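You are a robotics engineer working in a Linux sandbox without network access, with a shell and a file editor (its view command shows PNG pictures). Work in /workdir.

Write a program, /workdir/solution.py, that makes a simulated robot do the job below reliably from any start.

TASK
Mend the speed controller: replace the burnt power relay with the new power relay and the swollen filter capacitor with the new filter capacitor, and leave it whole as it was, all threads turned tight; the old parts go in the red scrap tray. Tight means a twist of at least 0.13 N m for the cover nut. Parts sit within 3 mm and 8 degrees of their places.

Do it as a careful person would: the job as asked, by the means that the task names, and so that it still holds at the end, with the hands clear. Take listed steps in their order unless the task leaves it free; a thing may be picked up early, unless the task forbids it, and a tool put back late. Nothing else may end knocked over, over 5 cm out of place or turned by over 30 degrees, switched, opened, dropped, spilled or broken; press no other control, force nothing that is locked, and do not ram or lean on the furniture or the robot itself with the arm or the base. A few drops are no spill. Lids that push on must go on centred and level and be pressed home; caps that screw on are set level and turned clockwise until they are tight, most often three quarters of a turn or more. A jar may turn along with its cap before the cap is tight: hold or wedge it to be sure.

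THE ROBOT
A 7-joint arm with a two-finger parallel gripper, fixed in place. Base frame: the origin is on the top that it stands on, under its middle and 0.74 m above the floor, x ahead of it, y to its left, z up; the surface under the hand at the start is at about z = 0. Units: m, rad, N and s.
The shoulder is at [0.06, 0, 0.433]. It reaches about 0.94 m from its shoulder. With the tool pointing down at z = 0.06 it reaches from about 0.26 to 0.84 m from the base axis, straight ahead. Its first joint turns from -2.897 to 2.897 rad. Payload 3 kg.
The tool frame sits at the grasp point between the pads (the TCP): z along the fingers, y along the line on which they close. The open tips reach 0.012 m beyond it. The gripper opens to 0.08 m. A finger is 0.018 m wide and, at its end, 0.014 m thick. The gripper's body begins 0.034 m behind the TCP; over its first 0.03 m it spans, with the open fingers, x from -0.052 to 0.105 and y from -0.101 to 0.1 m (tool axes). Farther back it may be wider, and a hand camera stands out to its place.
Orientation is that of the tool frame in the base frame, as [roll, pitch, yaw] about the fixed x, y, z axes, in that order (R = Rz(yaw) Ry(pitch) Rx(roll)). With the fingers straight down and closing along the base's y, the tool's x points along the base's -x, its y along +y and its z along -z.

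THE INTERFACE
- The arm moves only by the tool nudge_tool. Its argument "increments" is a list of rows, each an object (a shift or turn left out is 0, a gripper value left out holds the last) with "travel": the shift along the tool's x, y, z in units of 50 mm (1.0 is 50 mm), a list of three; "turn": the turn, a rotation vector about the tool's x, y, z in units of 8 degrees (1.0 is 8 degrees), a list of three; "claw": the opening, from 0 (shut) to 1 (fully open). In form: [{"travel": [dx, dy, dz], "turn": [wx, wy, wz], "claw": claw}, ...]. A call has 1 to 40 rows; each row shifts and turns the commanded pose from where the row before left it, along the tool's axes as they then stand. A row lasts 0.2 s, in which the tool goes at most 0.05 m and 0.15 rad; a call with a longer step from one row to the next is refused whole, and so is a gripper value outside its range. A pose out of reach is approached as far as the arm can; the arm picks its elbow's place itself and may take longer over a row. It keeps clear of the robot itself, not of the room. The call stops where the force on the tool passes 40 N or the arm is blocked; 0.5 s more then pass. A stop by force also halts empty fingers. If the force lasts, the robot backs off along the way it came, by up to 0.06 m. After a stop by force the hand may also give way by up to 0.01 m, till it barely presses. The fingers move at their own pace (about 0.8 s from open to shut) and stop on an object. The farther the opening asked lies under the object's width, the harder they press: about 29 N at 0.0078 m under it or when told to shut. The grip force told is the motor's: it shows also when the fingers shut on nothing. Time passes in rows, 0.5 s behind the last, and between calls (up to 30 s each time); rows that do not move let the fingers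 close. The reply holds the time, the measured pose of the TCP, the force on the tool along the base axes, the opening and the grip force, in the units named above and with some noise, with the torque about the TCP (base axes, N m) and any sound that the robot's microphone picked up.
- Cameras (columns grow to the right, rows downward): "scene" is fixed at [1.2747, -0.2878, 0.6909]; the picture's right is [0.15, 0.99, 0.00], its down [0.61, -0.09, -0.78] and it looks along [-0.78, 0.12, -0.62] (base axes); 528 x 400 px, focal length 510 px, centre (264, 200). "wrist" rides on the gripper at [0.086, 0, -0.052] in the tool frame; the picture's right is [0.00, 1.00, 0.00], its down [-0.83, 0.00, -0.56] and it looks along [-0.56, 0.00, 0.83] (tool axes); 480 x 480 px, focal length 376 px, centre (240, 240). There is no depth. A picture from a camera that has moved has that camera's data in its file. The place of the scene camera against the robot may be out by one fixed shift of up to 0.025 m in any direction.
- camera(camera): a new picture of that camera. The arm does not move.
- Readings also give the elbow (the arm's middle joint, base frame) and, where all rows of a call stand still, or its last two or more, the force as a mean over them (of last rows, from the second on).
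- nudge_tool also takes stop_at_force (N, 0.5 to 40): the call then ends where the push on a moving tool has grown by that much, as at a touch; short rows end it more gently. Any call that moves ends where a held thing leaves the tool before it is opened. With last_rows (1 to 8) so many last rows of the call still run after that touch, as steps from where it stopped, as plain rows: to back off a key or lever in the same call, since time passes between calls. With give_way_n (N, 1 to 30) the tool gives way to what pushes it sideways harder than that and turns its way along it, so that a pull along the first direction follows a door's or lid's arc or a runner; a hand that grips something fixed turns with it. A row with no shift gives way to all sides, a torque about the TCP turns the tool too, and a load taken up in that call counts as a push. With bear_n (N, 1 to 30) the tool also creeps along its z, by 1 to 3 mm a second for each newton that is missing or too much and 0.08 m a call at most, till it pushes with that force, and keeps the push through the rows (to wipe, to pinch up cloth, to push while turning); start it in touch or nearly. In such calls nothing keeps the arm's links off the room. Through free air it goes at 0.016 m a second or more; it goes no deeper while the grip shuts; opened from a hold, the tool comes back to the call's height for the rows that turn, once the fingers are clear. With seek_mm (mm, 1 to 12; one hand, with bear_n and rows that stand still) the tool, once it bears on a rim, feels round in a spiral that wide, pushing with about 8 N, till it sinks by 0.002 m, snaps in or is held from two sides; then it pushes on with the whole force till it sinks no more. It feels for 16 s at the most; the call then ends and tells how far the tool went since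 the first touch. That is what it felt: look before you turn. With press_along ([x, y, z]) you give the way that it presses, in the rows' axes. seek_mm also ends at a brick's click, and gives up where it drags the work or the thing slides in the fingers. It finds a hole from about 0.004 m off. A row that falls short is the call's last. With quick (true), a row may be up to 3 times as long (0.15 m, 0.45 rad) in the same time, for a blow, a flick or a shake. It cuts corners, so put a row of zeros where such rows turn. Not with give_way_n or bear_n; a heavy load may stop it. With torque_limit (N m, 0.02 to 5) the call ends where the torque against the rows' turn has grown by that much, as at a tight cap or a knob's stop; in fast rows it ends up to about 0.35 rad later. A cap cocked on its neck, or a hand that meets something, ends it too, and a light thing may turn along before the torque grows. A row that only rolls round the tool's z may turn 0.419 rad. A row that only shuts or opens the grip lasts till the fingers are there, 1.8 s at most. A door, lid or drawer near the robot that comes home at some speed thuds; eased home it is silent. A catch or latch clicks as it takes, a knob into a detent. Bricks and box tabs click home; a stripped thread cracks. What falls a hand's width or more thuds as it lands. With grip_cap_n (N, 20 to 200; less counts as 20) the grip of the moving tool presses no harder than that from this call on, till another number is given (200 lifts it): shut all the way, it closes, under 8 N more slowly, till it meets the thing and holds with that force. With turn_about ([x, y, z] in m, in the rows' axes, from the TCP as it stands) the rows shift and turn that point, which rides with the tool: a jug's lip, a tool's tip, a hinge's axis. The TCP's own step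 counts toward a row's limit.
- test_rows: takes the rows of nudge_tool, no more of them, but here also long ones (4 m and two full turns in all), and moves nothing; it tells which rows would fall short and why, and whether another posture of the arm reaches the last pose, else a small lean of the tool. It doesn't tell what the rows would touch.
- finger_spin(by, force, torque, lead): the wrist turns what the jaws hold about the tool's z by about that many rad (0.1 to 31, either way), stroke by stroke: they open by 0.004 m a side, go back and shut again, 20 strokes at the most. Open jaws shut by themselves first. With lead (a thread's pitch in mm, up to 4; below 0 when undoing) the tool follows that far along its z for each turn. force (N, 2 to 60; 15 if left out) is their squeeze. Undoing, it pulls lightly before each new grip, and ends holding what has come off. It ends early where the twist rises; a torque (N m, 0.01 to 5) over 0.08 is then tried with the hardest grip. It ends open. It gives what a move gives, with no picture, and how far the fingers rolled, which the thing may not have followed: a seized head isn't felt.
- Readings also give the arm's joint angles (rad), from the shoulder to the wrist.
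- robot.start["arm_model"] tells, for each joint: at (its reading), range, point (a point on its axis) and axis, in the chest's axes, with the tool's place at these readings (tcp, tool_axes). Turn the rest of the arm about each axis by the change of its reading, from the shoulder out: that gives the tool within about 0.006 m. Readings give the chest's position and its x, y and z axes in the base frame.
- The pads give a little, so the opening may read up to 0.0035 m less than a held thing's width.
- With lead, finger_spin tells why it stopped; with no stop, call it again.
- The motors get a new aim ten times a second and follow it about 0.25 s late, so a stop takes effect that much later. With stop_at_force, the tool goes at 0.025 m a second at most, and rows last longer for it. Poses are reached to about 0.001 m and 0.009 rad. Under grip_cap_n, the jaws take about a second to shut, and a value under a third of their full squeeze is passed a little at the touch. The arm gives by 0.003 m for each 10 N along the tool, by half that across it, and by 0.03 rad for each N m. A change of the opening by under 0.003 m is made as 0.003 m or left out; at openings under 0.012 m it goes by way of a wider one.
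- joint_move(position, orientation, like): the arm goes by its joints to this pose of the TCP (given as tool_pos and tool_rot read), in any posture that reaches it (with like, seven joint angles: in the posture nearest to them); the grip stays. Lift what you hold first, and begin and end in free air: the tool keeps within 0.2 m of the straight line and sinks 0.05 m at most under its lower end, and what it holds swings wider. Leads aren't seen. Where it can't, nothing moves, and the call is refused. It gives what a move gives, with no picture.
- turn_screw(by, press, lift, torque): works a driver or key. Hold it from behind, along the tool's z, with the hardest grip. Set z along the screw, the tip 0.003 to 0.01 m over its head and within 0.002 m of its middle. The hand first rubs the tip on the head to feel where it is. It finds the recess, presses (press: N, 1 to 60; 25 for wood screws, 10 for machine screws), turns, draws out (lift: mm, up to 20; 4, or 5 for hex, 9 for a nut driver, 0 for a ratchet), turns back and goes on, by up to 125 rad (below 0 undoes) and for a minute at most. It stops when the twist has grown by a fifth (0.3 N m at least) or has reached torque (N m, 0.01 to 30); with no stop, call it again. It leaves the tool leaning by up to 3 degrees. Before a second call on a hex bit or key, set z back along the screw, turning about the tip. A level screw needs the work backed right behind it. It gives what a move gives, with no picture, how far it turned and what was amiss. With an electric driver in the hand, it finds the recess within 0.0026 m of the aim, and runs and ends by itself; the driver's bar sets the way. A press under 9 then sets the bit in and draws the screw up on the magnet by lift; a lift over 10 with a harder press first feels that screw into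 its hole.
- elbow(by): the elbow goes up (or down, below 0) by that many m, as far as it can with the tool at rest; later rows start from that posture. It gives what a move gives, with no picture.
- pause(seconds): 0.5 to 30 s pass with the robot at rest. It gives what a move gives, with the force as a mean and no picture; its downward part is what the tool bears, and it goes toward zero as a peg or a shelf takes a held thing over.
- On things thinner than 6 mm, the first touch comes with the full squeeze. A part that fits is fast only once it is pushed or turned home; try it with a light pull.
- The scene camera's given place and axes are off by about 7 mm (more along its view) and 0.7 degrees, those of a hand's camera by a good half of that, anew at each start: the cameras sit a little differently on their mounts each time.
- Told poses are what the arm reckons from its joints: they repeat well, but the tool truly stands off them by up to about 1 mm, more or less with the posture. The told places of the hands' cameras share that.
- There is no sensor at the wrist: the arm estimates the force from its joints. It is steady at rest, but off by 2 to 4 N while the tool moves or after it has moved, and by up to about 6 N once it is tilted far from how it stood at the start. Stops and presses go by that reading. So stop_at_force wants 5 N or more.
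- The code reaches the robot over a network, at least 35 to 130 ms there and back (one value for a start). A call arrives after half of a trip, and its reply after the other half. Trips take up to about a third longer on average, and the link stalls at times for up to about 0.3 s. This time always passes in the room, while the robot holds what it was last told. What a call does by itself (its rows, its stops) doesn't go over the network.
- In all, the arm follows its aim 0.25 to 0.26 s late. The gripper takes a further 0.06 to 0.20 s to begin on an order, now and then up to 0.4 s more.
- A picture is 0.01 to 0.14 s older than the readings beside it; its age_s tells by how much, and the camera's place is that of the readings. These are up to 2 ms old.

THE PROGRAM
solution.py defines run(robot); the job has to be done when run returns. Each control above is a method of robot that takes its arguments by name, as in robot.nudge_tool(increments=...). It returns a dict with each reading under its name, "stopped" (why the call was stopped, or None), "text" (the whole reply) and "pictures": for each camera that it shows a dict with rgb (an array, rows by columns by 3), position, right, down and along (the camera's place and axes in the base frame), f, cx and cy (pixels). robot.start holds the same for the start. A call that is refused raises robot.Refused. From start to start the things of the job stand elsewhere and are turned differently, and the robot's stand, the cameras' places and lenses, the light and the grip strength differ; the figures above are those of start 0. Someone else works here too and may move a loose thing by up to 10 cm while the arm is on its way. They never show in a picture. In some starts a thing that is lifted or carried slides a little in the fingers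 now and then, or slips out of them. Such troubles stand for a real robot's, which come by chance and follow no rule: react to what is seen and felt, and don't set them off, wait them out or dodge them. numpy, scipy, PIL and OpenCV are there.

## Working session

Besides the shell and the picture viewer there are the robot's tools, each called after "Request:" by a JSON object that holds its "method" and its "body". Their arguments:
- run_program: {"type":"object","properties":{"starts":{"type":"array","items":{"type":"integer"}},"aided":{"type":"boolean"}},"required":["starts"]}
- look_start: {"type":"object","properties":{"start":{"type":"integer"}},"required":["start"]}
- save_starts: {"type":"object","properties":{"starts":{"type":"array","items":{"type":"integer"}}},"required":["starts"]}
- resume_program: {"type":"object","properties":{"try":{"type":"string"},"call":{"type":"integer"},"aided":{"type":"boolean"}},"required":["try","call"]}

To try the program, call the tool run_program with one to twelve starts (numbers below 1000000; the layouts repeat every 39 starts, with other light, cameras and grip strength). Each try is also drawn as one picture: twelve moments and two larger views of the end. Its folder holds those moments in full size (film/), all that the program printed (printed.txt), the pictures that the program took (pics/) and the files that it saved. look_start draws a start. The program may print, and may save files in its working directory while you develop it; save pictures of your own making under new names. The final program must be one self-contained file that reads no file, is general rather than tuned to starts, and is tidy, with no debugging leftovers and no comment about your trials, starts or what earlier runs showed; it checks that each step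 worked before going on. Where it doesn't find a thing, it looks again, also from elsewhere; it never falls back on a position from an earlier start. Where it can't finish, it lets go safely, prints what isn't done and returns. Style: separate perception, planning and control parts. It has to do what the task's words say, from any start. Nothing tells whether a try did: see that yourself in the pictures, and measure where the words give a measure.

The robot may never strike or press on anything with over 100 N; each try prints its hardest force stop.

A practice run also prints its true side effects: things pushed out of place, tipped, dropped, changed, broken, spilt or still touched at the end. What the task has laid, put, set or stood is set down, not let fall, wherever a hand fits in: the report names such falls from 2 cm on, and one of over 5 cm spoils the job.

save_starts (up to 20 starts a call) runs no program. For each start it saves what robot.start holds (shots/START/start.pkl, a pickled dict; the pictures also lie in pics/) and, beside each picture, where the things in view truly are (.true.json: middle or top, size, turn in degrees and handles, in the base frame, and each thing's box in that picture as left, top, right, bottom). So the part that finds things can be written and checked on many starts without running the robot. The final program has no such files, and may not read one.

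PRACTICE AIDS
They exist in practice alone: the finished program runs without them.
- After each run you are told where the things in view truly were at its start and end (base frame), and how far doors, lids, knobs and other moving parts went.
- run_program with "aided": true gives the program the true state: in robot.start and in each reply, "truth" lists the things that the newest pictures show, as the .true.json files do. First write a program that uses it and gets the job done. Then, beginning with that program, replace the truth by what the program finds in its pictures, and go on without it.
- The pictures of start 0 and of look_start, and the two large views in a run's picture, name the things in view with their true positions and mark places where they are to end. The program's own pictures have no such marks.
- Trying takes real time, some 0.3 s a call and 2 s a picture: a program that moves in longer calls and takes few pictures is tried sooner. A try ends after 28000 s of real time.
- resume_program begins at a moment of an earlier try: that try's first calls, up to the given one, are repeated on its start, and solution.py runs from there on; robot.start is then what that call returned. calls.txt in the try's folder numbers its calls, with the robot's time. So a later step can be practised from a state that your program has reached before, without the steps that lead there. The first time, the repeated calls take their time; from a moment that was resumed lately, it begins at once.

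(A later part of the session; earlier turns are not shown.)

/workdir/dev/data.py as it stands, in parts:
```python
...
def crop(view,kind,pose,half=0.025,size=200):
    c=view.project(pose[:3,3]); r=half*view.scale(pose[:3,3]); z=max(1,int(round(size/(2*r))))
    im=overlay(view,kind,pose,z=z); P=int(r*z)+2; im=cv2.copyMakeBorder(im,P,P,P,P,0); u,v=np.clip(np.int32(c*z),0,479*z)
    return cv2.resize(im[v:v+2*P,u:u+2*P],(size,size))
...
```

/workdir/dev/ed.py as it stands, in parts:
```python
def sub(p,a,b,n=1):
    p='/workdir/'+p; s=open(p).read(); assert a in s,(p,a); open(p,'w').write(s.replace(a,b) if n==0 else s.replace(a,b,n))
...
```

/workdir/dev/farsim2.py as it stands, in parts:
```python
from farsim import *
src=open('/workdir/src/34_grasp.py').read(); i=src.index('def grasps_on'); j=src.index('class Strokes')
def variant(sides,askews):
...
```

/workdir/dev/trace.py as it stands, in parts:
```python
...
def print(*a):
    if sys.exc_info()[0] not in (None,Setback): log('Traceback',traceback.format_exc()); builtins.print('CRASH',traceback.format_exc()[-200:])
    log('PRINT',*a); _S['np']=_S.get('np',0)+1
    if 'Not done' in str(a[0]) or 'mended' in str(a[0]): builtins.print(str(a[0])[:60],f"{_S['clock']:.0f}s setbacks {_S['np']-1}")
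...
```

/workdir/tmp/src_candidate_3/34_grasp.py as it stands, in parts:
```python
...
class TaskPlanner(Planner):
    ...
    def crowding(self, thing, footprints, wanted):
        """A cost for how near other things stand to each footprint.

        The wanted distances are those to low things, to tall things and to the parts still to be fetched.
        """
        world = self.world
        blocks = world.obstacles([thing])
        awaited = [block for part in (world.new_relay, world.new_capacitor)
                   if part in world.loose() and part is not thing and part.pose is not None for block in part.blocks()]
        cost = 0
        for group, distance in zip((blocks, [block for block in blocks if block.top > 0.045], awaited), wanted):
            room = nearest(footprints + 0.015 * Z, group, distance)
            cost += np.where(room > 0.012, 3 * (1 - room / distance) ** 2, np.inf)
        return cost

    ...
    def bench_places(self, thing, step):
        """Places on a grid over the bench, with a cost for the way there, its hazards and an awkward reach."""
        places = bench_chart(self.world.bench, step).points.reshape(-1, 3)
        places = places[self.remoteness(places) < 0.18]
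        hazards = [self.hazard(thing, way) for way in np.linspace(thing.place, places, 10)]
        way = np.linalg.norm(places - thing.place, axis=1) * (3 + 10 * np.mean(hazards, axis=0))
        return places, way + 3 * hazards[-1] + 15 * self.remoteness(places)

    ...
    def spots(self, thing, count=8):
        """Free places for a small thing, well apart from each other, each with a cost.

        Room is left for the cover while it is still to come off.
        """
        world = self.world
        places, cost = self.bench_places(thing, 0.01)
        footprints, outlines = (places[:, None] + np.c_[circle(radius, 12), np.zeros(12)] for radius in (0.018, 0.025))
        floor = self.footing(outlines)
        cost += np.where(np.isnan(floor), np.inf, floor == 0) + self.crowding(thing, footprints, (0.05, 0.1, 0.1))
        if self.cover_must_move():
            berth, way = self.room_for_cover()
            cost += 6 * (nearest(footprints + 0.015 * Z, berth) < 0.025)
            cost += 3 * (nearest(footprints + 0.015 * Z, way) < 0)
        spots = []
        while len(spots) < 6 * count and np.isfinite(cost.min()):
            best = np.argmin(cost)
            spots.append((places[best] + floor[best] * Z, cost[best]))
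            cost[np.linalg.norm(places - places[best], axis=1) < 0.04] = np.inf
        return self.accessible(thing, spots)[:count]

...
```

Request:
{"method": "run_program", "body": {"starts": [1036,1037,1038,1039,1040,1041,1042,1043,1044,1045,1046,1047]}}

```text
start 1036: the program ran to its end; ended at 1279 s after 821 calls; force stops 0; side effects: none; picture: runs/059_start1036/film.png
truly, at the start (base frame, m): vented cover middle [0.336, 0.668, 0.055], turned -135.0 degrees; cover nut middle [0.382, 0.713, 0.083], turned -135.0 degrees; cover nut middle [0.291, 0.623, 0.083], turned -135.0 degrees; new power relay middle [0.21, 0.707, 0.018], turned 23.0 degrees; new filter capacitor middle [0.091, 0.588, 0.019], turned -52.0 degrees; red scrap tray top [0.19, 0.53, 0.012], turned 163.0 degrees; scrap tray middle [0.19, 0.53, 0.019], turned -17.0 degrees; speed controller base middle [0.336, 0.668, 0.045], turned -135.0 degrees; yellow bench cloth middle [0.271, 0.217, 0.024], its own corners [[0.337, 0.191, 0.002], [0.278, 0.126, 0.021], [0.177, 0.207, 0.014], [0.396, 0.249, 0.001]], 17% lying open; repair jig middle [0.329, 0.675, 0.006], turned -135.0 degrees
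truly, at the end (base frame, m): vented cover middle [0.336, 0.669, 0.055], turned -135.0 degrees; cover nut middle [0.382, 0.714, 0.083], turned 51.0 degrees; cover nut middle [0.291, 0.624, 0.083], turned -48.0 degrees; burnt power relay middle [0.161, 0.542, 0.026], turned 150.0 degrees; swollen filter capacitor middle [0.219, 0.524, 0.029], turned -60.0 degrees; red scrap tray top [0.19, 0.531, 0.012], turned 163.0 degrees; scrap tray middle [0.19, 0.531, 0.019], turned -17.0 degrees; speed controller base middle [0.336, 0.669, 0.045], turned -135.0 degrees; repair jig middle [0.329, 0.676, 0.006], turned -135.0 degrees; speed controller leaflet middle [0.529, 0.461, 0.133], turned -123.0 degrees; yellow bench cloth middle [0.271, 0.217, 0.024], its own corners [[0.337, 0.191, 0.002], [0.278, 0.126, 0.021], [0.177, 0.207, 0.014], [0.396, 0.249, 0.001]], 17% lying open
The controller is mended.

start 1037: the program ran to its end; ended at 1549 s after 910 calls; force stops 0; side effects: none; picture: runs/059_start1037/film.png
truly, at the start (base frame, m): vented cover middle [0.704, -0.371, 0.055], turned 135.0 degrees; cover nut middle [0.749, -0.416, 0.083], turned 135.0 degrees; cover nut middle [0.658, -0.326, 0.083], turned 135.0 degrees; new power relay middle [0.777, -0.243, 0.014], turned 42.0 degrees; new filter capacitor middle [0.634, -0.162, 0.019], turned -173.0 degrees; red scrap tray top [0.536, -0.266, 0.012], turned -9.0 degrees
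truly, at the end (base frame, m): vented cover middle [0.702, -0.371, 0.055], turned 135.0 degrees; cover nut middle [0.748, -0.417, 0.083], turned 172.0 degrees; cover nut middle [0.658, -0.326, 0.083], turned -156.0 degrees; burnt power relay middle [0.565, -0.271, 0.026], turned 180.0 degrees; swollen filter capacitor middle [0.507, -0.261, 0.029], turned 150.0 degrees; red scrap tray top [0.536, -0.266, 0.012], turned -9.0 degrees; scrap tray middle [0.536, -0.266, 0.019], turned 171.0 degrees; speed controller base middle [0.703, -0.371, 0.045], turned 135.0 degrees; repair jig middle [0.71, -0.364, 0.006], turned 135.0 degrees; speed controller leaflet middle [0.537, -0.56, 0.133], turned 136.0 degrees; yellow bench cloth middle [0.252, -0.306, 0.024], its own corners [[0.227, -0.371, 0.002], [0.161, -0.313, 0.021], [0.242, -0.212, 0.014], [0.285, -0.43, 0.001]], 17% lying open
The controller is mended.

start 1038: the program ran to its end; ended at 1655 s after 1003 calls; force stops 0; side effects: none; picture: runs/059_start1038/film.png
truly, at the start (base frame, m): vented cover middle [0.442, 0.633, 0.055], turned -135.0 degrees; cover nut middle [0.487, 0.678, 0.083], turned -135.0 degrees; cover nut middle [0.397, 0.588, 0.083], turned -135.0 degrees; new power relay middle [0.332, 0.717, 0.016], turned -137.0 degrees; new filter capacitor middle [0.243, 0.542, 0.023], turned -135.0 degrees; red scrap tray top [0.332, 0.474, 0.012], turned 45.0 degrees; yellow bench cloth middle [0.376, 0.182, 0.024], its own corners [[0.442, 0.156, 0.002], [0.383, 0.09, 0.021], [0.283, 0.171, 0.014], [0.501, 0.214, 0.001]], 17% lying open; scrap tray middle [0.332, 0.474, 0.019], turned -135.0 degrees; speed controller leaflet middle [0.591, 0.439, 0.133], turned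 -137.0 degrees; speed controller base middle [0.442, 0.633, 0.045], turned -135.0 degrees
truly, at the end (base frame, m): vented cover middle [0.441, 0.633, 0.055], turned -135.0 degrees; cover nut middle [0.486, 0.678, 0.083], turned -155.0 degrees; cover nut middle [0.395, 0.588, 0.083], turned -73.0 degrees; burnt power relay middle [0.353, 0.495, 0.026], turned 60.0 degrees; swollen filter capacitor middle [0.309, 0.453, 0.029], turned 0.0 degrees; red scrap tray top [0.332, 0.474, 0.012], turned 45.0 degrees; scrap tray middle [0.332, 0.474, 0.019], turned -135.0 degrees; speed controller base middle [0.441, 0.633, 0.045], turned -135.0 degrees; repair jig middle [0.434, 0.64, 0.006], turned -135.0 degrees; speed controller leaflet middle [0.591, 0.439, 0.133], turned -137.0 degrees; yellow bench cloth middle [0.376, 0.182, 0.024], its own corners [[0.442, 0.156, 0.002], [0.383, 0.09, 0.021], [0.283, 0.171, 0.014], [0.501, 0.214, 0.001]], 17% lying open
put the cover back: the cover does not go in
The controller is mended.

start 1039: the program ran to its end; ended at 1428 s after 938 calls; force stops 0; side effects: none; picture: runs/059_start1039/film.png
truly, at the start (base frame, m): vented cover middle [0.371, 0.562, 0.055], turned -135.0 degrees; cover nut middle [0.417, 0.607, 0.083], turned -135.0 degrees; cover nut middle [0.326, 0.517, 0.083], turned -135.0 degrees; new power relay middle [0.503, 0.587, 0.018], turned -60.0 degrees; new filter capacitor middle [0.173, 0.471, 0.023], turned -135.0 degrees; red scrap tray top [0.262, 0.403, 0.012], turned 45.0 degrees; speed controller leaflet middle [0.529, 0.382, 0.133], turned -136.0 degrees; scrap tray middle [0.262, 0.403, 0.019], turned -135.0 degrees; speed controller base middle [0.371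, 0.562, 0.045], turned -135.0 degrees; repair jig middle [0.364, 0.569, 0.006], turned -135.0 degrees; yellow bench cloth middle [0.306, 0.111, 0.024], its own corners [[0.372, 0.085, 0.002], [0.313, 0.02, 0.021], [0.212, 0.101, 0.014], [0.431, 0.143, 0.001]], 17% lying open
truly, at the end (base frame, m): vented cover middle [0.37, 0.563, 0.055], turned -135.0 degrees; cover nut middle [0.415, 0.608, 0.083], turned 64.0 degrees; cover nut middle [0.325, 0.517, 0.083], turned 42.0 degrees; burnt power relay middle [0.282, 0.425, 0.026], turned -120.0 degrees; swollen filter capacitor middle [0.239, 0.383, 0.029], turned 175.0 degrees; red scrap tray top [0.261, 0.404, 0.012], turned 45.0 degrees; scrap tray middle [0.261, 0.404, 0.019], turned -135.0 degrees; speed controller base middle [0.37, 0.563, 0.045], turned -135.0 degrees; repair jig middle [0.363, 0.57, 0.006], turned -135.0 degrees; speed controller leaflet middle [0.529, 0.382, 0.133], turned -136.0 degrees; yellow bench cloth middle [0.306, 0.111, 0.024], its own corners [[0.372, 0.085, 0.002], [0.313, 0.02, 0.021], [0.212, 0.101, 0.014], [0.431, 0.143, 0.001]], 17% lying open
fit the new relay: the new relay does not go in
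The controller is mended.

start 1040: the program ran to its end; ended at 1404 s after 909 calls; force stops 0; side effects: none; picture: runs/059_start1040/film.png
truly, at the start (base frame, m): vented cover middle [0.633, -0.301, 0.055], turned 135.0 degrees; cover nut middle [0.678, -0.346, 0.083], turned 135.0 degrees; cover nut middle [0.588, -0.255, 0.083], turned 135.0 degrees; new power relay middle [0.713, -0.398, 0.018], turned 66.0 degrees; new filter capacitor middle [0.52, -0.074, 0.019], turned -152.0 degrees; red scrap tray top [0.474, -0.191, 0.012], turned -45.0 degrees; scrap tray middle [0.474, -0.191, 0.019], turned 135.0 degrees; speed controller base middle [0.633, -0.301, 0.045], turned 135.0 degrees; repair jig middle [0.64, -0.293, 0.006], turned 135.0 degrees; speed controller leaflet middle [0.426, -0.504, 0.133], turned 126.0 degrees; yellow bench cloth middle [0.182, -0.235, 0.024], its own corners [[0.156, -0.301, 0.002], [0.09, -0.242, 0.021], [0.171, -0.141, 0.014], [0.214, -0.36, 0.001]], 17% lying open
truly, at the end (base frame, m): vented cover middle [0.633, -0.302, 0.055], turned 135.0 degrees; cover nut middle [0.678, -0.347, 0.083], turned -179.0 degrees; cover nut middle [0.588, -0.256, 0.083], turned -148.0 degrees; burnt power relay middle [0.495, -0.216, 0.026], turned -60.0 degrees; swollen filter capacitor middle [0.452, -0.172, 0.029], turned 90.0 degrees; red scrap tray top [0.474, -0.192, 0.012], turned -45.0 degrees; scrap tray middle [0.474, -0.192, 0.019], turned 135.0 degrees; speed controller base middle [0.633, -0.301, 0.045], turned 135.0 degrees; repair jig middle [0.64, -0.294, 0.006], turned 135.0 degrees; speed controller leaflet middle [0.426, -0.504, 0.133], turned 126.0 degrees; yellow bench cloth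 middle [0.182, -0.235, 0.024], its own corners [[0.156, -0.301, 0.002], [0.09, -0.242, 0.021], [0.171, -0.141, 0.014], [0.214, -0.36, 0.001]], 17% lying open
take off the cover: the cover slipped out of the fingers
fit the new capacitor: the new capacitor is not where it was
The controller is mended.

start 1041: the program ran to its end; ended at 1294 s after 830 calls; force stops 0; side effects: none; picture: runs/059_start1041/film.png
truly, at the start (base frame, m): vented cover middle [0.61, 0.085, 0.055], turned 180.0 degrees; cover nut middle [0.674, 0.085, 0.083], turned -180.0 degrees; cover nut middle [0.546, 0.085, 0.083], turned -180.0 degrees; new power relay middle [0.734, 0.107, 0.018], turned 67.0 degrees; new filter capacitor middle [0.426, 0.166, 0.019], turned -108.0 degrees; red scrap tray top [0.42, 0.05, 0.012], turned 0.0 degrees; speed controller base middle [0.61, 0.085, 0.045], turned 180.0 degrees; repair jig middle [0.61, 0.095, 0.006], turned 180.0 degrees; scrap tray middle [0.42, 0.05, 0.019], turned 180.0 degrees
truly, at the end (base frame, m): vented cover middle [0.61, 0.084, 0.055], turned 180.0 degrees; cover nut middle [0.675, 0.084, 0.083], turned 99.0 degrees; cover nut middle [0.547, 0.085, 0.083], turned -109.0 degrees; burnt power relay middle [0.392, 0.048, 0.026], turned 0.0 degrees; swollen filter capacitor middle [0.45, 0.049, 0.029], turned 150.0 degrees; red scrap tray top [0.421, 0.05, 0.012], turned 0.0 degrees; scrap tray middle [0.421, 0.05, 0.019], turned 180.0 degrees; speed controller base middle [0.611, 0.084, 0.045], turned 180.0 degrees; repair jig middle [0.611, 0.095, 0.006], turned 180.0 degrees; speed controller leaflet middle [0.595, -0.214, 0.133], turned 178.0 degrees; yellow bench cloth middle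 [0.245, -0.188, 0.024], its own corners [[0.273, -0.252, 0.002], [0.185, -0.257, 0.021], [0.171, -0.129, 0.014], [0.356, -0.253, 0.001]], 17% lying open
The controller is mended.

start 1042: the program ran to its end; ended at 1575 s after 875 calls; force stops 0; side effects: none; picture: runs/059_start1042/film.png
truly, at the start (base frame, m): vented cover middle [0.477, 0.598, 0.055], turned -135.0 degrees; cover nut middle [0.523, 0.643, 0.083], turned -135.0 degrees; cover nut middle [0.432, 0.552, 0.083], turned -135.0 degrees; new power relay middle [0.298, 0.643, 0.01], turned 122.0 degrees; new filter capacitor middle [0.234, 0.503, 0.019], turned -40.0 degrees; red scrap tray top [0.339, 0.425, 0.012], turned -137.0 degrees; scrap tray middle [0.339, 0.425, 0.019], turned 43.0 degrees
truly, at the end (base frame, m): vented cover middle [0.476, 0.598, 0.055], turned -135.0 degrees; cover nut middle [0.521, 0.643, 0.083], turned -117.0 degrees; cover nut middle [0.43, 0.553, 0.083], turned 32.0 degrees; burnt power relay middle [0.359, 0.446, 0.026], turned -150.0 degrees; swollen filter capacitor middle [0.315, 0.406, 0.029], turned 0.0 degrees; red scrap tray top [0.338, 0.425, 0.012], turned -137.0 degrees; scrap tray middle [0.338, 0.425, 0.019], turned 43.0 degrees; speed controller base middle [0.476, 0.598, 0.045], turned -135.0 degrees; repair jig middle [0.469, 0.605, 0.006], turned -135.0 degrees; yellow bench cloth middle [0.412, 0.146, 0.024], its own corners [[0.478, 0.121, 0.002], [0.419, 0.055, 0.021], [0.318, 0.136, 0.014], [0.537, 0.179, 0.001]], 17% lying open; speed controller leaflet middle [0.679, 0.438, 0.133], turned -132.0 degrees
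The controller is mended.

start 1043: the program ran to its end; ended at 1297 s after 821 calls; force stops 0; side effects: none; picture: runs/059_start1043/film.png
truly, at the start (base frame, m): vented cover middle [0.336, 0.668, 0.055], turned -135.0 degrees; cover nut middle [0.382, 0.713, 0.083], turned -135.0 degrees; cover nut middle [0.291, 0.623, 0.083], turned -135.0 degrees; new power relay middle [0.349, 0.562, 0.018], turned -79.0 degrees; new filter capacitor middle [0.1, 0.604, 0.019], turned 29.0 degrees; red scrap tray top [0.204, 0.523, 0.012], turned 134.0 degrees; scrap tray middle [0.204, 0.523, 0.019], turned -46.0 degrees; speed controller base middle [0.336, 0.668, 0.045], turned -135.0 degrees; repair jig middle [0.329, 0.675, 0.006], turned -135.0 degrees
truly, at the end (base frame, m): vented cover middle [0.337, 0.668, 0.055], turned -135.0 degrees; cover nut middle [0.382, 0.713, 0.083], turned -34.0 degrees; cover nut middle [0.291, 0.623, 0.083], turned -58.0 degrees; burnt power relay middle [0.184, 0.545, 0.026], turned -30.0 degrees; swollen filter capacitor middle [0.227, 0.502, 0.029], turned -90.0 degrees; red scrap tray top [0.204, 0.523, 0.012], turned 134.0 degrees; scrap tray middle [0.204, 0.523, 0.019], turned -46.0 degrees; speed controller base middle [0.337, 0.668, 0.045], turned -135.0 degrees; repair jig middle [0.33, 0.675, 0.006], turned -135.0 degrees; speed controller leaflet middle [0.527, 0.463, 0.133], turned -147.0 degrees; yellow bench cloth middle [0.271, 0.217, 0.024], its own corners [[0.337, 0.191, 0.002], [0.278, 0.126, 0.021], [0.177, 0.207, 0.014], [0.396, 0.249, 0.001]], 17% lying open
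The controller is mended.

start 1044: the program ran to its end; ended at 1356 s after 847 calls; force stops 0; side effects: none; picture: runs/059_start1044/film.png
truly, at the start (base frame, m): vented cover middle [0.66, 0.235, 0.055], turned 180.0 degrees; cover nut middle [0.724, 0.235, 0.083], turned -180.0 degrees; cover nut middle [0.596, 0.235, 0.083], turned -180.0 degrees; new power relay middle [0.728, 0.324, 0.018], turned -15.0 degrees; new filter capacitor middle [0.425, 0.306, 0.019], turned -104.0 degrees; red scrap tray top [0.47, 0.2, 0.012], turned 0.0 degrees; scrap tray middle [0.47, 0.2, 0.019], turned 180.0 degrees
truly, at the end (base frame, m): vented cover middle [0.66, 0.236, 0.055], turned 180.0 degrees; cover nut middle [0.723, 0.235, 0.083], turned -49.0 degrees; cover nut middle [0.595, 0.236, 0.083], turned 74.0 degrees; burnt power relay middle [0.501, 0.2, 0.026], turned 0.0 degrees; swollen filter capacitor middle [0.441, 0.2, 0.029], turned -60.0 degrees; red scrap tray top [0.47, 0.2, 0.012], turned 0.0 degrees; scrap tray middle [0.47, 0.2, 0.019], turned 180.0 degrees; speed controller base middle [0.659, 0.235, 0.045], turned 180.0 degrees; repair jig middle [0.66, 0.245, 0.006], turned 180.0 degrees; speed controller leaflet middle [0.631, -0.024, 0.133], turned 178.0 degrees; yellow bench cloth middle [0.295, -0.038, 0.024], its own corners [[0.323, -0.102, 0.002], [0.235, -0.107, 0.021], [0.221, 0.021, 0.014], [0.406, -0.103, 0.001]], 17% lying open
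The controller is mended.

start 1045: the program ran to its end; ended at 1526 s after 975 calls; force stops 0; side effects: none; picture: runs/059_start1045/film.png
truly, at the start (base frame, m): vented cover middle [0.71, 0.185, 0.055], turned 180.0 degrees; cover nut middle [0.774, 0.185, 0.083], turned -180.0 degrees; cover nut middle [0.646, 0.185, 0.083], turned -180.0 degrees; new power relay middle [0.553, 0.342, 0.01], turned 111.0 degrees; new filter capacitor middle [0.476, 0.236, 0.019], turned -105.0 degrees; red scrap tray top [0.52, 0.15, 0.012], turned 0.0 degrees
truly, at the end (base frame, m): vented cover middle [0.709, 0.186, 0.055], turned 180.0 degrees; cover nut middle [0.773, 0.185, 0.083], turned -179.0 degrees; cover nut middle [0.645, 0.186, 0.083], turned 156.0 degrees; burnt power relay middle [0.549, 0.151, 0.026], turned 0.0 degrees; swollen filter capacitor middle [0.489, 0.152, 0.029], turned -60.0 degrees; red scrap tray top [0.519, 0.151, 0.012], turned 0.0 degrees; scrap tray middle [0.519, 0.151, 0.019], turned 180.0 degrees; speed controller base middle [0.709, 0.186, 0.045], turned 180.0 degrees; repair jig middle [0.709, 0.196, 0.006], turned 180.0 degrees; speed controller leaflet middle [0.694, -0.084, 0.133], turned -174.0 degrees; yellow bench cloth middle [0.345, -0.088, 0.024], its own corners [[0.373, -0.152, 0.002], [0.285, -0.157, 0.021], [0.271, -0.029, 0.014], [0.456, -0.153, 0.001]], 17% lying open
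fit the new relay: the new relay slipped out of the fingers
put the cover back: there is no free way for the arm
put the cover back: the cover slipped out of the fingers
The controller is mended.

start 1046: the program ran to its end; ended at 1318 s after 820 calls; force stops 0; side effects: none; picture: runs/059_start1046/film.png
truly, at the start (base frame, m): vented cover middle [0.371, 0.562, 0.055], turned -135.0 degrees; cover nut middle [0.417, 0.607, 0.083], turned -135.0 degrees; cover nut middle [0.326, 0.517, 0.083], turned -135.0 degrees; new power relay middle [0.205, 0.489, 0.018], turned -37.0 degrees; new filter capacitor middle [0.136, 0.507, 0.019], turned 10.0 degrees; red scrap tray top [0.262, 0.403, 0.012], turned 45.0 degrees; scrap tray middle [0.262, 0.403, 0.019], turned -135.0 degrees; speed controller leaflet middle [0.531, 0.383, 0.133], turned -139.0 degrees; speed controller base middle [0.371, 0.562, 0.045], turned -135.0 degrees; repair jig middle [0.364, 0.569, 0.006], turned -135.0 degrees; yellow bench cloth middle [0.306, 0.111, 0.024], its own corners [[0.372, 0.085, 0.002], [0.313, 0.02, 0.021], [0.212, 0.101, 0.014], [0.431, 0.143, 0.001]], 17% lying open
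truly, at the end (base frame, m): vented cover middle [0.371, 0.56, 0.055], turned -135.0 degrees; cover nut middle [0.416, 0.606, 0.083], turned -22.0 degrees; cover nut middle [0.325, 0.516, 0.083], turned -6.0 degrees; burnt power relay middle [0.282, 0.424, 0.026], turned -151.0 degrees; swollen filter capacitor middle [0.239, 0.382, 0.029], turned -150.0 degrees; red scrap tray top [0.261, 0.402, 0.012], turned 45.0 degrees; scrap tray middle [0.261, 0.402, 0.019], turned -135.0 degrees; speed controller base middle [0.371, 0.561, 0.045], turned -135.0 degrees; repair jig middle [0.364, 0.568, 0.006], turned -135.0 degrees; speed controller leaflet middle [0.531, 0.383, 0.133], turned -139.0 degrees; yellow bench cloth middle [0.306, 0.111, 0.024], its own corners [[0.372, 0.085, 0.002], [0.313, 0.02, 0.021], [0.212, 0.101, 0.014], [0.431, 0.143, 0.001]], 17% lying open
tighten the first nut: the first nut slipped out of the fingers
The controller is mended.

start 1047: the program ran to its end; ended at 1362 s after 819 calls; force stops 1, the hardest at 40 N; side effects: none; picture: runs/059_start1047/film.png
truly, at the start (base frame, m): vented cover middle [0.371, 0.562, 0.055], turned -135.0 degrees; cover nut middle [0.417, 0.607, 0.083], turned -135.0 degrees; cover nut middle [0.326, 0.517, 0.083], turned -135.0 degrees; new power relay middle [0.497, 0.554, 0.018], turned -143.0 degrees; new filter capacitor middle [0.132, 0.5, 0.019], turned 18.0 degrees; red scrap tray top [0.243, 0.402, 0.012], turned -64.0 degrees; yellow bench cloth middle [0.306, 0.111, 0.024], its own corners [[0.372, 0.085, 0.002], [0.313, 0.02, 0.021], [0.212, 0.101, 0.014], [0.431, 0.143, 0.001]], 17% lying open; speed controller leaflet middle [0.539, 0.366, 0.133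], turned -137.0 degrees
truly, at the end (base frame, m): vented cover middle [0.371, 0.56, 0.055], turned -135.0 degrees; cover nut middle [0.416, 0.606, 0.083], turned -83.0 degrees; cover nut middle [0.325, 0.516, 0.083], turned -61.0 degrees; burnt power relay middle [0.23, 0.428, 0.026], turned 120.0 degrees; swollen filter capacitor middle [0.256, 0.374, 0.029], turned -120.0 degrees; red scrap tray top [0.243, 0.401, 0.012], turned -64.0 degrees; scrap tray middle [0.243, 0.401, 0.019], turned 116.0 degrees; speed controller base middle [0.371, 0.561, 0.045], turned -135.0 degrees; repair jig middle [0.364, 0.568, 0.006], turned -135.0 degrees; speed controller leaflet middle [0.539, 0.366, 0.133], turned -137.0 degrees; yellow bench cloth middle [0.306, 0.111, 0.024], its own corners [[0.372, 0.085, 0.002], [0.313, 0.02, 0.021], [0.212, 0.101, 0.014], [0.431, 0.143, 0.001]], 17% lying open
The controller is mended.
```

```bash
cd /workdir && cat dev/boardsheet.py; python3 dev/boardsheet.py 059 $(seq 1036 1047); python3 - <<'E'
from PIL import Image, ImageDraw
S=list(range(1036,1048)); W=Image.new('RGB',(4*440,3*333))
for i,s in enumerate(S):
    im=Image.open(f'/workdir/runs/059_start{s}/film.png').crop((56,600,584,1000)).resize((440,333)); ImageDraw.Draw(im).text((4,4),str(s),fill='red'); W.paste(im,(i%4*440,i//4*333))
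W.save('/workdir/tmp/ends_059.png')
E
```

```text
import sys, glob, os, json
import numpy as np
from PIL import Image, ImageDraw
prefix = sys.argv[1]; starts = [int(s) for s in sys.argv[2:]]
sheet = Image.new('RGB', (4*400, ((len(starts)+3)//4)*400))
for k, s in enumerate(starts):
    base = None
    for f in glob.glob(f'shots/{s%39}/pics/*.true.json'):
        for t in json.load(open(f))['things']:
            if t['name'] in ('speed controller base', 'vented cover'): base = t
    c = np.array(base['centre'][:2]); a = np.radians(base['yaw'])
    R = np.array([[np.cos(a), -np.sin(a)], [np.sin(a), np.cos(a)]])
    files = sorted(glob.glob(f'runs/{prefix}_start{s}/pics/*_wrist.png'), key=lambda p: int(os.path.basename(p).split('_')[0]))
    good = []
    for f in files:
        cam = json.load(open(f[:-4]+'.json')); im = np.asarray(Image.open(f).convert('RGB')).astype(float)
        def proj(p):
            d = np.array(p) - cam['position']; z = d @ cam['along']
            return np.array([cam['cx'] + cam['f']*(d @ cam['right'])/z, cam['cy'] + cam['f']*(d @ cam['down'])/z]), z
        for sign in (1, -1):
            rp, z = proj([*(c + sign*R @ [-0.024, -0.02]), 0.060]); cp, _ = proj([*(c + sign*R @ [0.026, -0.02]), 0.062])
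            if z < 0.05 or z > 0.3 or min(*rp, *cp) < 30 or max(*rp, *cp) > 450: continue
            r = np.median(im[int(rp[1])-8:int(rp[1])+9, int(rp[0])-8:int(rp[0])+9].reshape(-1, 3), 0)
            q = np.median(im[int(cp[1])-5:int(cp[1])+6, int(cp[0])-5:int(cp[0])+6].reshape(-1, 3), 0)
            if r[0] > 1.25*r[1] and r[1] > 1.3*r[2] and r[0] > 90 and q[2] > 0.75*q[0] and q.mean() > 60:
                good.append((f, (rp+cp)/2, z))
    if not good:
        print(s, 'none'); continue
    f, mid, z = good[-1]
    half = 376*0.075/z
    im = Image.open(f).convert('RGB').crop((mid[0]-half, mid[1]-half, mid[0]+half, mid[1]+half)).resize((400, 400), Image.LANCZOS)
    ImageDraw.Draw(im).text((4, 4), f'{s} {os.path.basename(f)}', fill=(255, 255, 0))
    sheet.paste(im, (k % 4*400, k//4*400)); print(s, [os.path.basename(g[0])[:-10] for g in good])
sheet.save(f'tmp/board_{prefix}.png')
1036 ['524', '527']
1037 ['545', '579', '582']
1038 ['495', '498', '500', '531', '534', '680', '683']
1039 ['616', '619', '621', '650', '653']
1040 ['613', '616']
1041 ['535', '538']
1042 ['521', '570', '573']
1043 ['525', '528']
1044 ['521', '556', '559']
1045 ['565', '568', '570', '599', '602', '636', '640', '685', '688']
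1046 ['490', '493', '506']
1047 ['527', '530']
```

View /workdir/tmp/board_059.png

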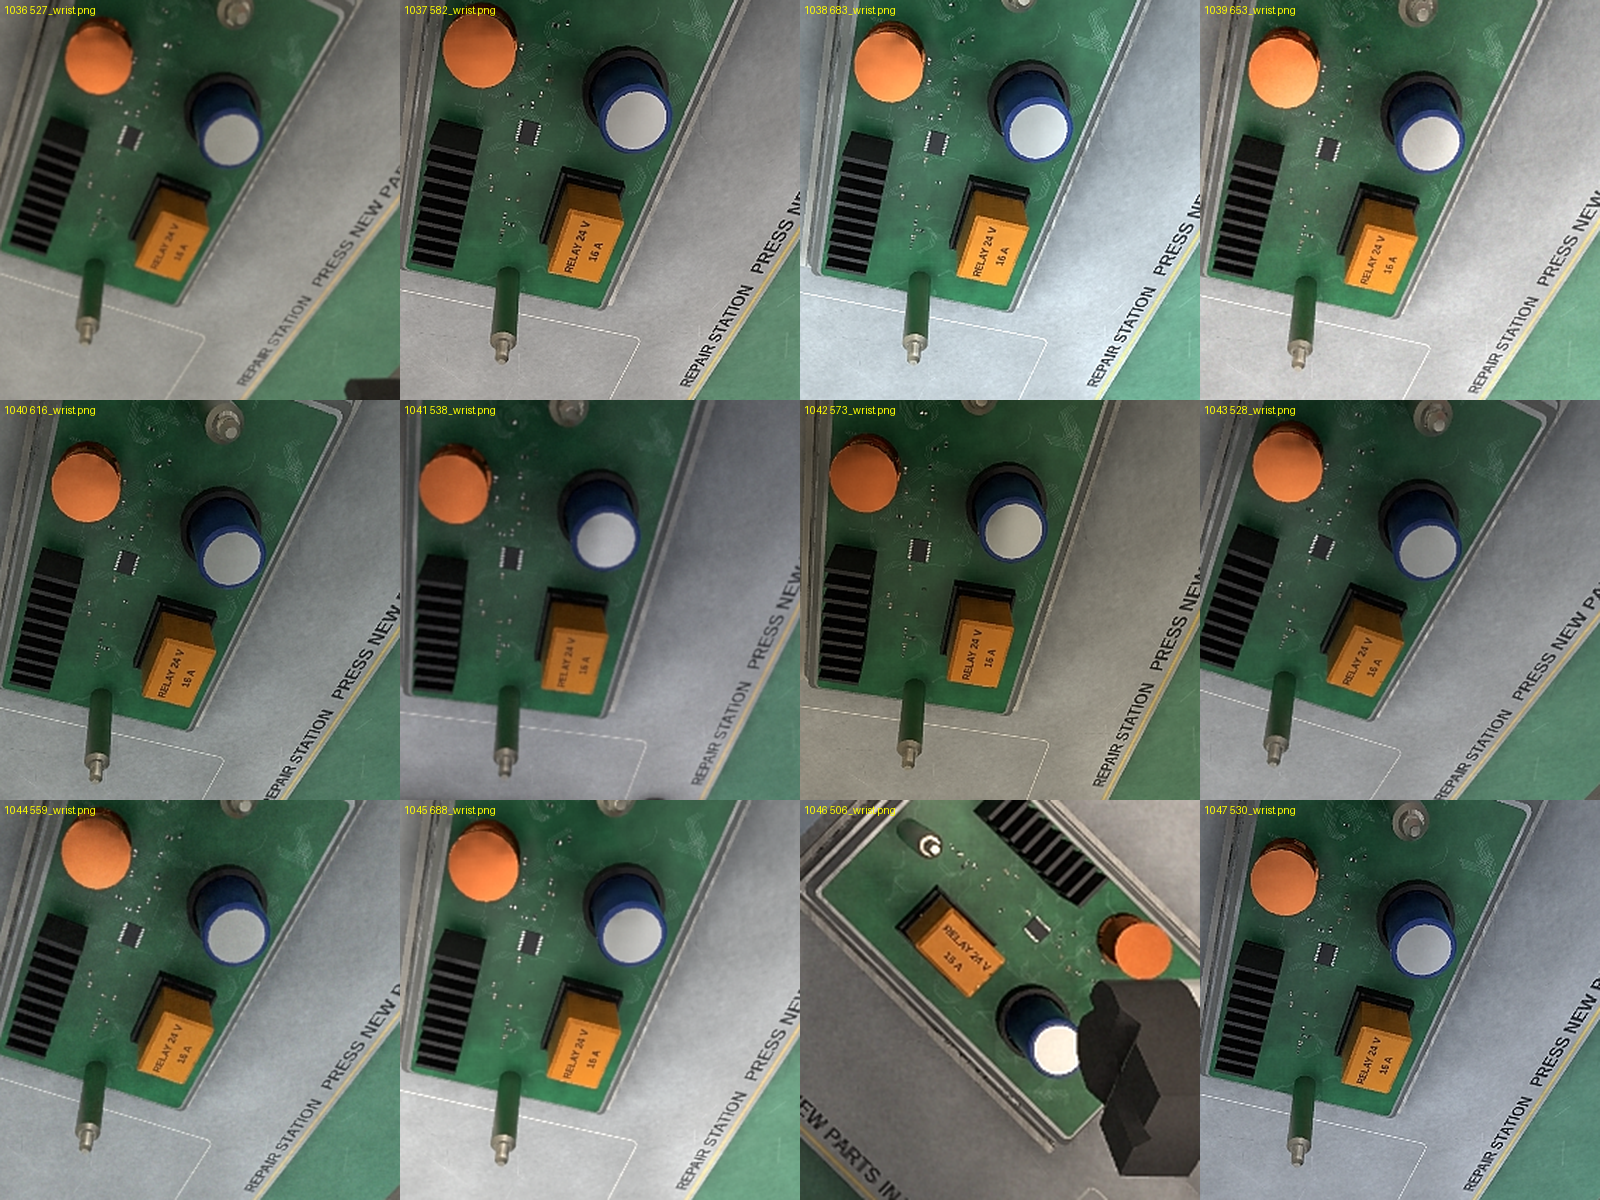

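View /workdir/tmp/ends_059.png

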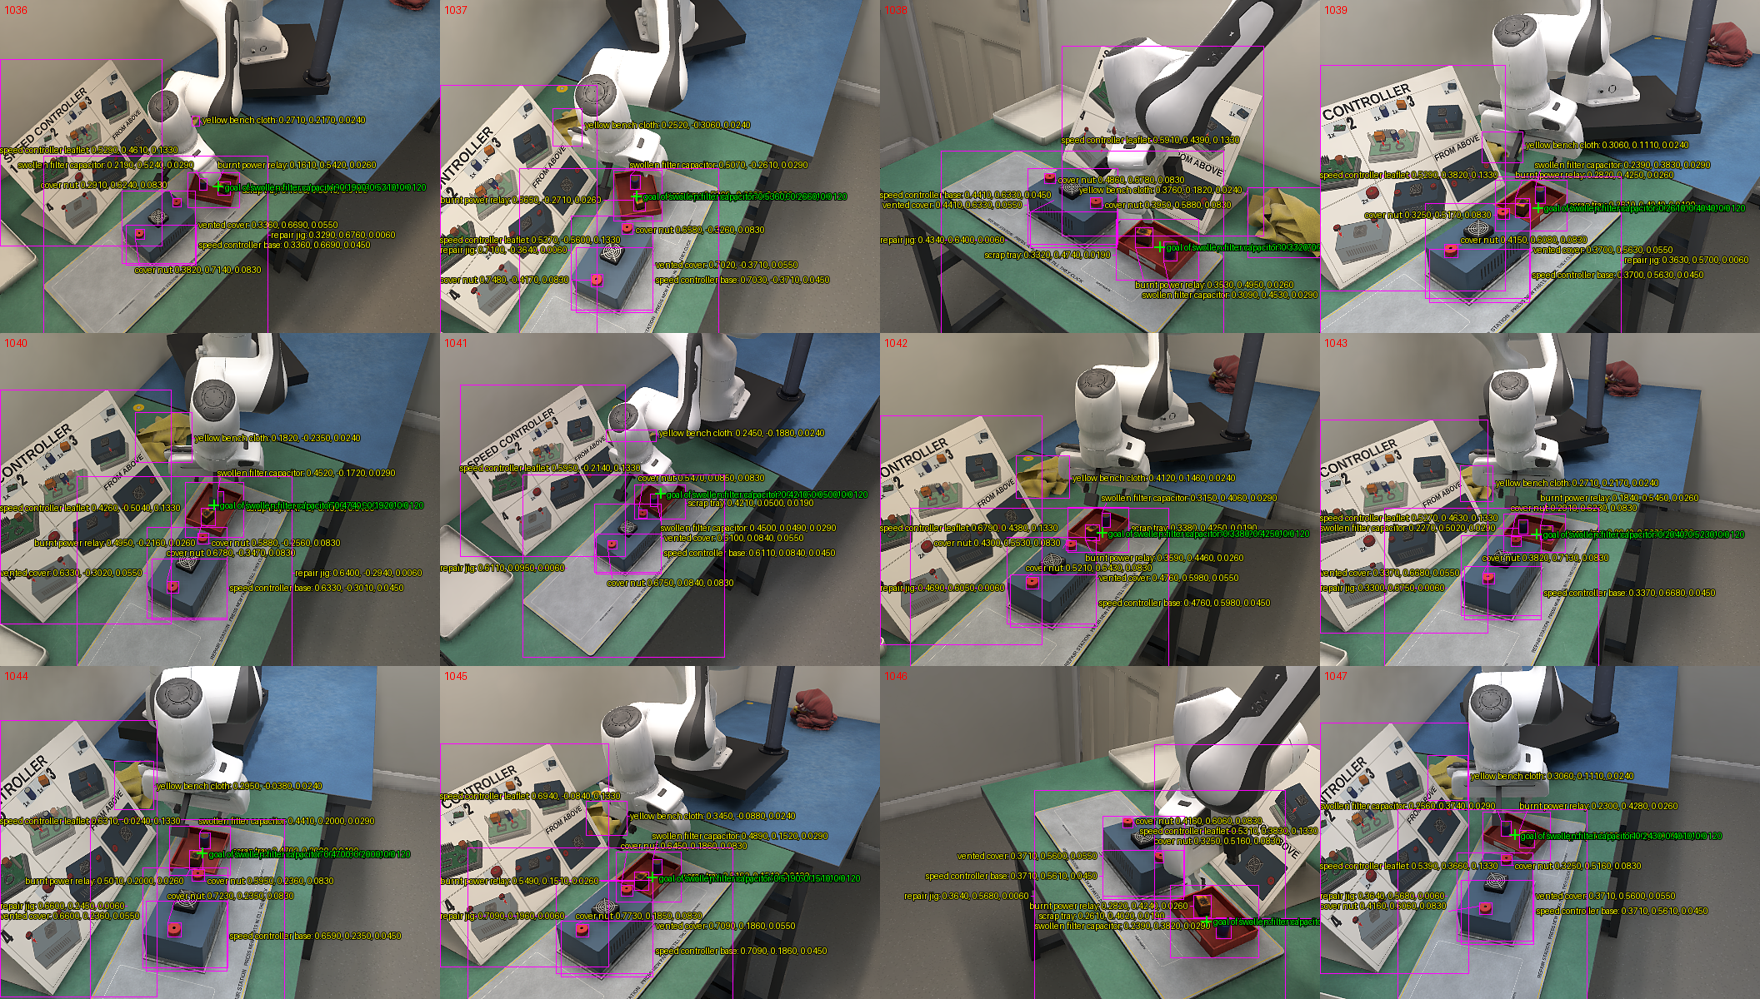

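```bash
cd /workdir && python3 - <<'E'
import sys; sys.path.insert(0,'dev')
from ed import *
sub('src/34_grasp.py','''        world = self.world
        places, cost = self.bench_places(thing, 0.01)
''','''        places, cost = self.bench_places(thing, 0.01)
''')
E
dev/mk.sh dev/trace.py; python3 - <<'E'
import glob,os
for s in (1038,1039,1045):
    print(s,[os.path.basename(f)[:3] for f in sorted(glob.glob(f'/workdir/runs/059_start{s}/pics/*wrist.png')) if 280<int(os.path.basename(f)[:3])<720])
E
```

```text
1038 ['281', '285', '287', '296', '299', '302', '305', '308', '311', '316', '323', '327', '335', '339', '342', '345', '348', '351', '355', '363', '366', '374', '377', '380', '384', '387', '390', '394', '401', '406', '409', '411', '433', '436', '439', '443', '450', '454', '456', '465', '468', '471', '474', '477', '480', '484', '492', '495', '498', '500', '521', '525', '528', '531', '534', '537', '540', '543', '546', '549', '552', '557', '564', '568', '658', '662', '671', '674', '677', '680', '683', '686', '689', '692', '695', '698', '701', '705', '713', '717']
1039 ['285', '293', '296', '299', '302', '305', '309', '313', '320', '326', '334', '337', '340', '343', '346', '350', '354', '361', '364', '367', '369', '462', '466', '474', '477', '480', '483', '486', '489', '494', '501', '504', '507', '509', '554', '558', '561', '565', '572', '576', '578', '586', '589', '592', '596', '599', '602', '606', '613', '616', '619', '621', '641', '644', '647', '650', '653', '656', '659', '662', '665', '669', '672', '676', '683', '687', '695', '701', '704', '708', '711', '714', '717']
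1045 ['281', '290', '294', '297', '300', '303', '306', '311', '318', '321', '330', '333', '336', '339', '342', '345', '349', '357', '362', '371', '374', '377', '380', '383', '386', '391', '398', '401', '404', '406', '426', '429', '432', '436', '444', '448', '450', '458', '461', '464', '467', '471', '474', '478', '485', '488', '497', '500', '503', '506', '509', '512', '516', '524', '527', '535', '538', '541', '544', '547', '551', '555', '562', '565', '568', '570', '590', '593', '596', '599', '602', '605', '609', '612', '615', '618', '621', '627', '630', '633', '636', '640', '643', '646', '649', '652', '655', '658', '662', '676', '679', '682', '685', '688', '691', '694', '697', '700', '703', '706', '711', '718']
```

Request:
{"method": "run_program", "body": {"starts": [1038,1039,1045], "aided": true}}

```text
start 1038: the program ran to its end; ended at 1536 s after 923 calls; force stops 0; side effects: none; picture: runs/060_start1038/film.png
truly, at the start (base frame, m): vented cover middle [0.442, 0.633, 0.055], turned -135.0 degrees; cover nut middle [0.487, 0.678, 0.083], turned -135.0 degrees; cover nut middle [0.397, 0.588, 0.083], turned -135.0 degrees; new power relay middle [0.332, 0.717, 0.016], turned -137.0 degrees; new filter capacitor middle [0.243, 0.542, 0.023], turned -135.0 degrees; red scrap tray top [0.332, 0.474, 0.012], turned 45.0 degrees; yellow bench cloth middle [0.376, 0.182, 0.024], its own corners [[0.442, 0.156, 0.002], [0.383, 0.09, 0.021], [0.283, 0.171, 0.014], [0.501, 0.214, 0.001]], 17% lying open; scrap tray middle [0.332, 0.474, 0.019], turned -135.0 degrees; speed controller leaflet middle [0.591, 0.439, 0.133], turned -137.0 degrees; speed controller base middle [0.442, 0.633, 0.045], turned -135.0 degrees
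truly, at the end (base frame, m): vented cover middle [0.441, 0.633, 0.055], turned -135.0 degrees; cover nut middle [0.486, 0.678, 0.083], turned -169.0 degrees; cover nut middle [0.396, 0.588, 0.083], turned -75.0 degrees; burnt power relay middle [0.353, 0.496, 0.026], turned 60.0 degrees; swollen filter capacitor middle [0.311, 0.453, 0.029], turned 0.0 degrees; red scrap tray top [0.332, 0.474, 0.012], turned 45.0 degrees; scrap tray middle [0.332, 0.474, 0.019], turned -135.0 degrees; speed controller base middle [0.441, 0.633, 0.045], turned -135.0 degrees; repair jig middle [0.434, 0.64, 0.006], turned -135.0 degrees; speed controller leaflet middle [0.591, 0.439, 0.133], turned -137.0 degrees; yellow bench cloth middle [0.376, 0.182, 0.024], its own corners [[0.442, 0.156, 0.002], [0.383, 0.09, 0.021], [0.283, 0.171, 0.014], [0.501, 0.214, 0.001]], 17% lying open
The controller is mended. 1536s setbacks 1

start 1039: the program ran to its end; ended at 1355 s after 865 calls; force stops 0; side effects: none; picture: runs/060_start1039/film.png
truly, at the start (base frame, m): vented cover middle [0.371, 0.562, 0.055], turned -135.0 degrees; cover nut middle [0.417, 0.607, 0.083], turned -135.0 degrees; cover nut middle [0.326, 0.517, 0.083], turned -135.0 degrees; new power relay middle [0.503, 0.587, 0.018], turned -60.0 degrees; new filter capacitor middle [0.173, 0.471, 0.023], turned -135.0 degrees; red scrap tray top [0.262, 0.403, 0.012], turned 45.0 degrees; speed controller leaflet middle [0.529, 0.382, 0.133], turned -136.0 degrees; scrap tray middle [0.262, 0.403, 0.019], turned -135.0 degrees; speed controller base middle [0.371, 0.562, 0.045], turned -135.0 degrees; repair jig middle [0.364, 0.569, 0.006], turned -135.0 degrees; yellow bench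 cloth middle [0.306, 0.111, 0.024], its own corners [[0.372, 0.085, 0.002], [0.313, 0.02, 0.021], [0.212, 0.101, 0.014], [0.431, 0.143, 0.001]], 17% lying open
truly, at the end (base frame, m): vented cover middle [0.37, 0.562, 0.055], turned -135.0 degrees; cover nut middle [0.416, 0.607, 0.083], turned -117.0 degrees; cover nut middle [0.325, 0.517, 0.083], turned 22.0 degrees; burnt power relay middle [0.282, 0.423, 0.026], turned -150.0 degrees; swollen filter capacitor middle [0.239, 0.382, 0.029], turned -180.0 degrees; red scrap tray top [0.261, 0.403, 0.012], turned 45.0 degrees; scrap tray middle [0.261, 0.403, 0.019], turned -135.0 degrees; speed controller base middle [0.37, 0.562, 0.045], turned -135.0 degrees; repair jig middle [0.364, 0.569, 0.006], turned -135.0 degrees; speed controller leaflet middle [0.529, 0.382, 0.133], turned -136.0 degrees; yellow bench cloth middle [0.306, 0.111, 0.024], its own corners [[0.372, 0.085, 0.002], [0.313, 0.02, 0.021], [0.212, 0.101, 0.014], [0.431, 0.143, 0.001]], 17% lying open
The controller is mended. 1355s setbacks 3

start 1045: the program ran to its end; ended at 1448 s after 935 calls; force stops 0; side effects: none; picture: runs/060_start1045/film.png
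truly, at the start (base frame, m): vented cover middle [0.71, 0.185, 0.055], turned 180.0 degrees; cover nut middle [0.774, 0.185, 0.083], turned -180.0 degrees; cover nut middle [0.646, 0.185, 0.083], turned -180.0 degrees; new power relay middle [0.553, 0.342, 0.01], turned 111.0 degrees; new filter capacitor middle [0.476, 0.236, 0.019], turned -105.0 degrees; red scrap tray top [0.52, 0.15, 0.012], turned 0.0 degrees
truly, at the end (base frame, m): vented cover middle [0.708, 0.186, 0.055], turned 180.0 degrees; cover nut middle [0.773, 0.185, 0.083], turned 117.0 degrees; cover nut middle [0.645, 0.186, 0.083], turned 119.0 degrees; burnt power relay middle [0.549, 0.151, 0.026], turned 1.0 degrees; swollen filter capacitor middle [0.488, 0.152, 0.029], turned -60.0 degrees; red scrap tray top [0.519, 0.151, 0.012], turned 0.0 degrees; scrap tray middle [0.519, 0.151, 0.019], turned 180.0 degrees; speed controller base middle [0.709, 0.186, 0.045], turned 180.0 degrees; repair jig middle [0.709, 0.196, 0.006], turned 180.0 degrees; speed controller leaflet middle [0.694, -0.084, 0.133], turned -174.0 degrees; yellow bench cloth middle [0.345, -0.088, 0.024], its own corners [[0.373, -0.152, 0.002], [0.285, -0.157, 0.021], [0.271, -0.029, 0.014], [0.456, -0.153, 0.001]], 17% lying open
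The controller is mended. 1448s setbacks 0
```

```bash
cd /workdir && ls && cat dev/mk.sh && cat dev/sb.sh dev/lg.sh && wc -l src/* && diff -r src tmp/src_candidate_3
```

```text
dev
pics
runs
shots
solution.py
src
start0
tmp
#!/bin/bash
# mk.sh [tail]: build dev/sol.py (pure) and solution.py (pure + tail)
cd /workdir; cat src/[0-9]*.py > dev/sol.py; cat dev/sol.py $1 > solution.py; python3 -m pyflakes dev/sol.py 2>/dev/null | head
#!/bin/bash
# sb.sh run: setbacks of all starts of a run
for d in $(ls -d /workdir/runs/$(printf %03d $1)_start* | sort -V); do echo "== ${d##*_}"; grep -E 'PRINT|Traceback|INJECT' $d/log.txt | sed 's/  */ /g; s/PRINT //' | awk '{k=$0; sub(/^ ?[0-9]+ [0-9.]+ /,"",k); if(k==p){n++}else{if(p!="")print c" "substr(p,1,110)(n>1?" x"n:""); p=k;n=1;c=$1}} END{print c" "substr(p,1,60)(n>1?" x"n:"")}' | grep -v 'is mended' | sed 's/ slipped out of the fingers/ SLIP/; s/ is not where it was/ GONE/'; done
#!/bin/bash
# lg.sh run start from to [width]
f=$(printf "/workdir/runs/%03d_start%d/log.txt" $1 $2)
awk -v a=${3:-0} -v b=${4:-99999} '$1>=a && $1<=b' $f | sed 's/stopped in row [0-9]*: the force on the tool changed by as much as was aske*d*/touch/; s/nudge_tool //; s/  */ /g; s/\[ /[/g' | grep -v "${SKIP:-^$}" | cut -c1-${5:-150}
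   136 src/00_head.py
   346 src/10_things.py
   391 src/20_see.py
   189 src/22_find.py
   130 src/30_kin.py
   170 src/32_plan.py
   387 src/34_grasp.py
   165 src/40_arm.py
   195 src/42_scout.py
   336 src/44_skills.py
   121 src/50_job.py
  2566 total
diff -r src/34_grasp.py tmp/src_candidate_3/34_grasp.py
244a245
>         world = self.world
```

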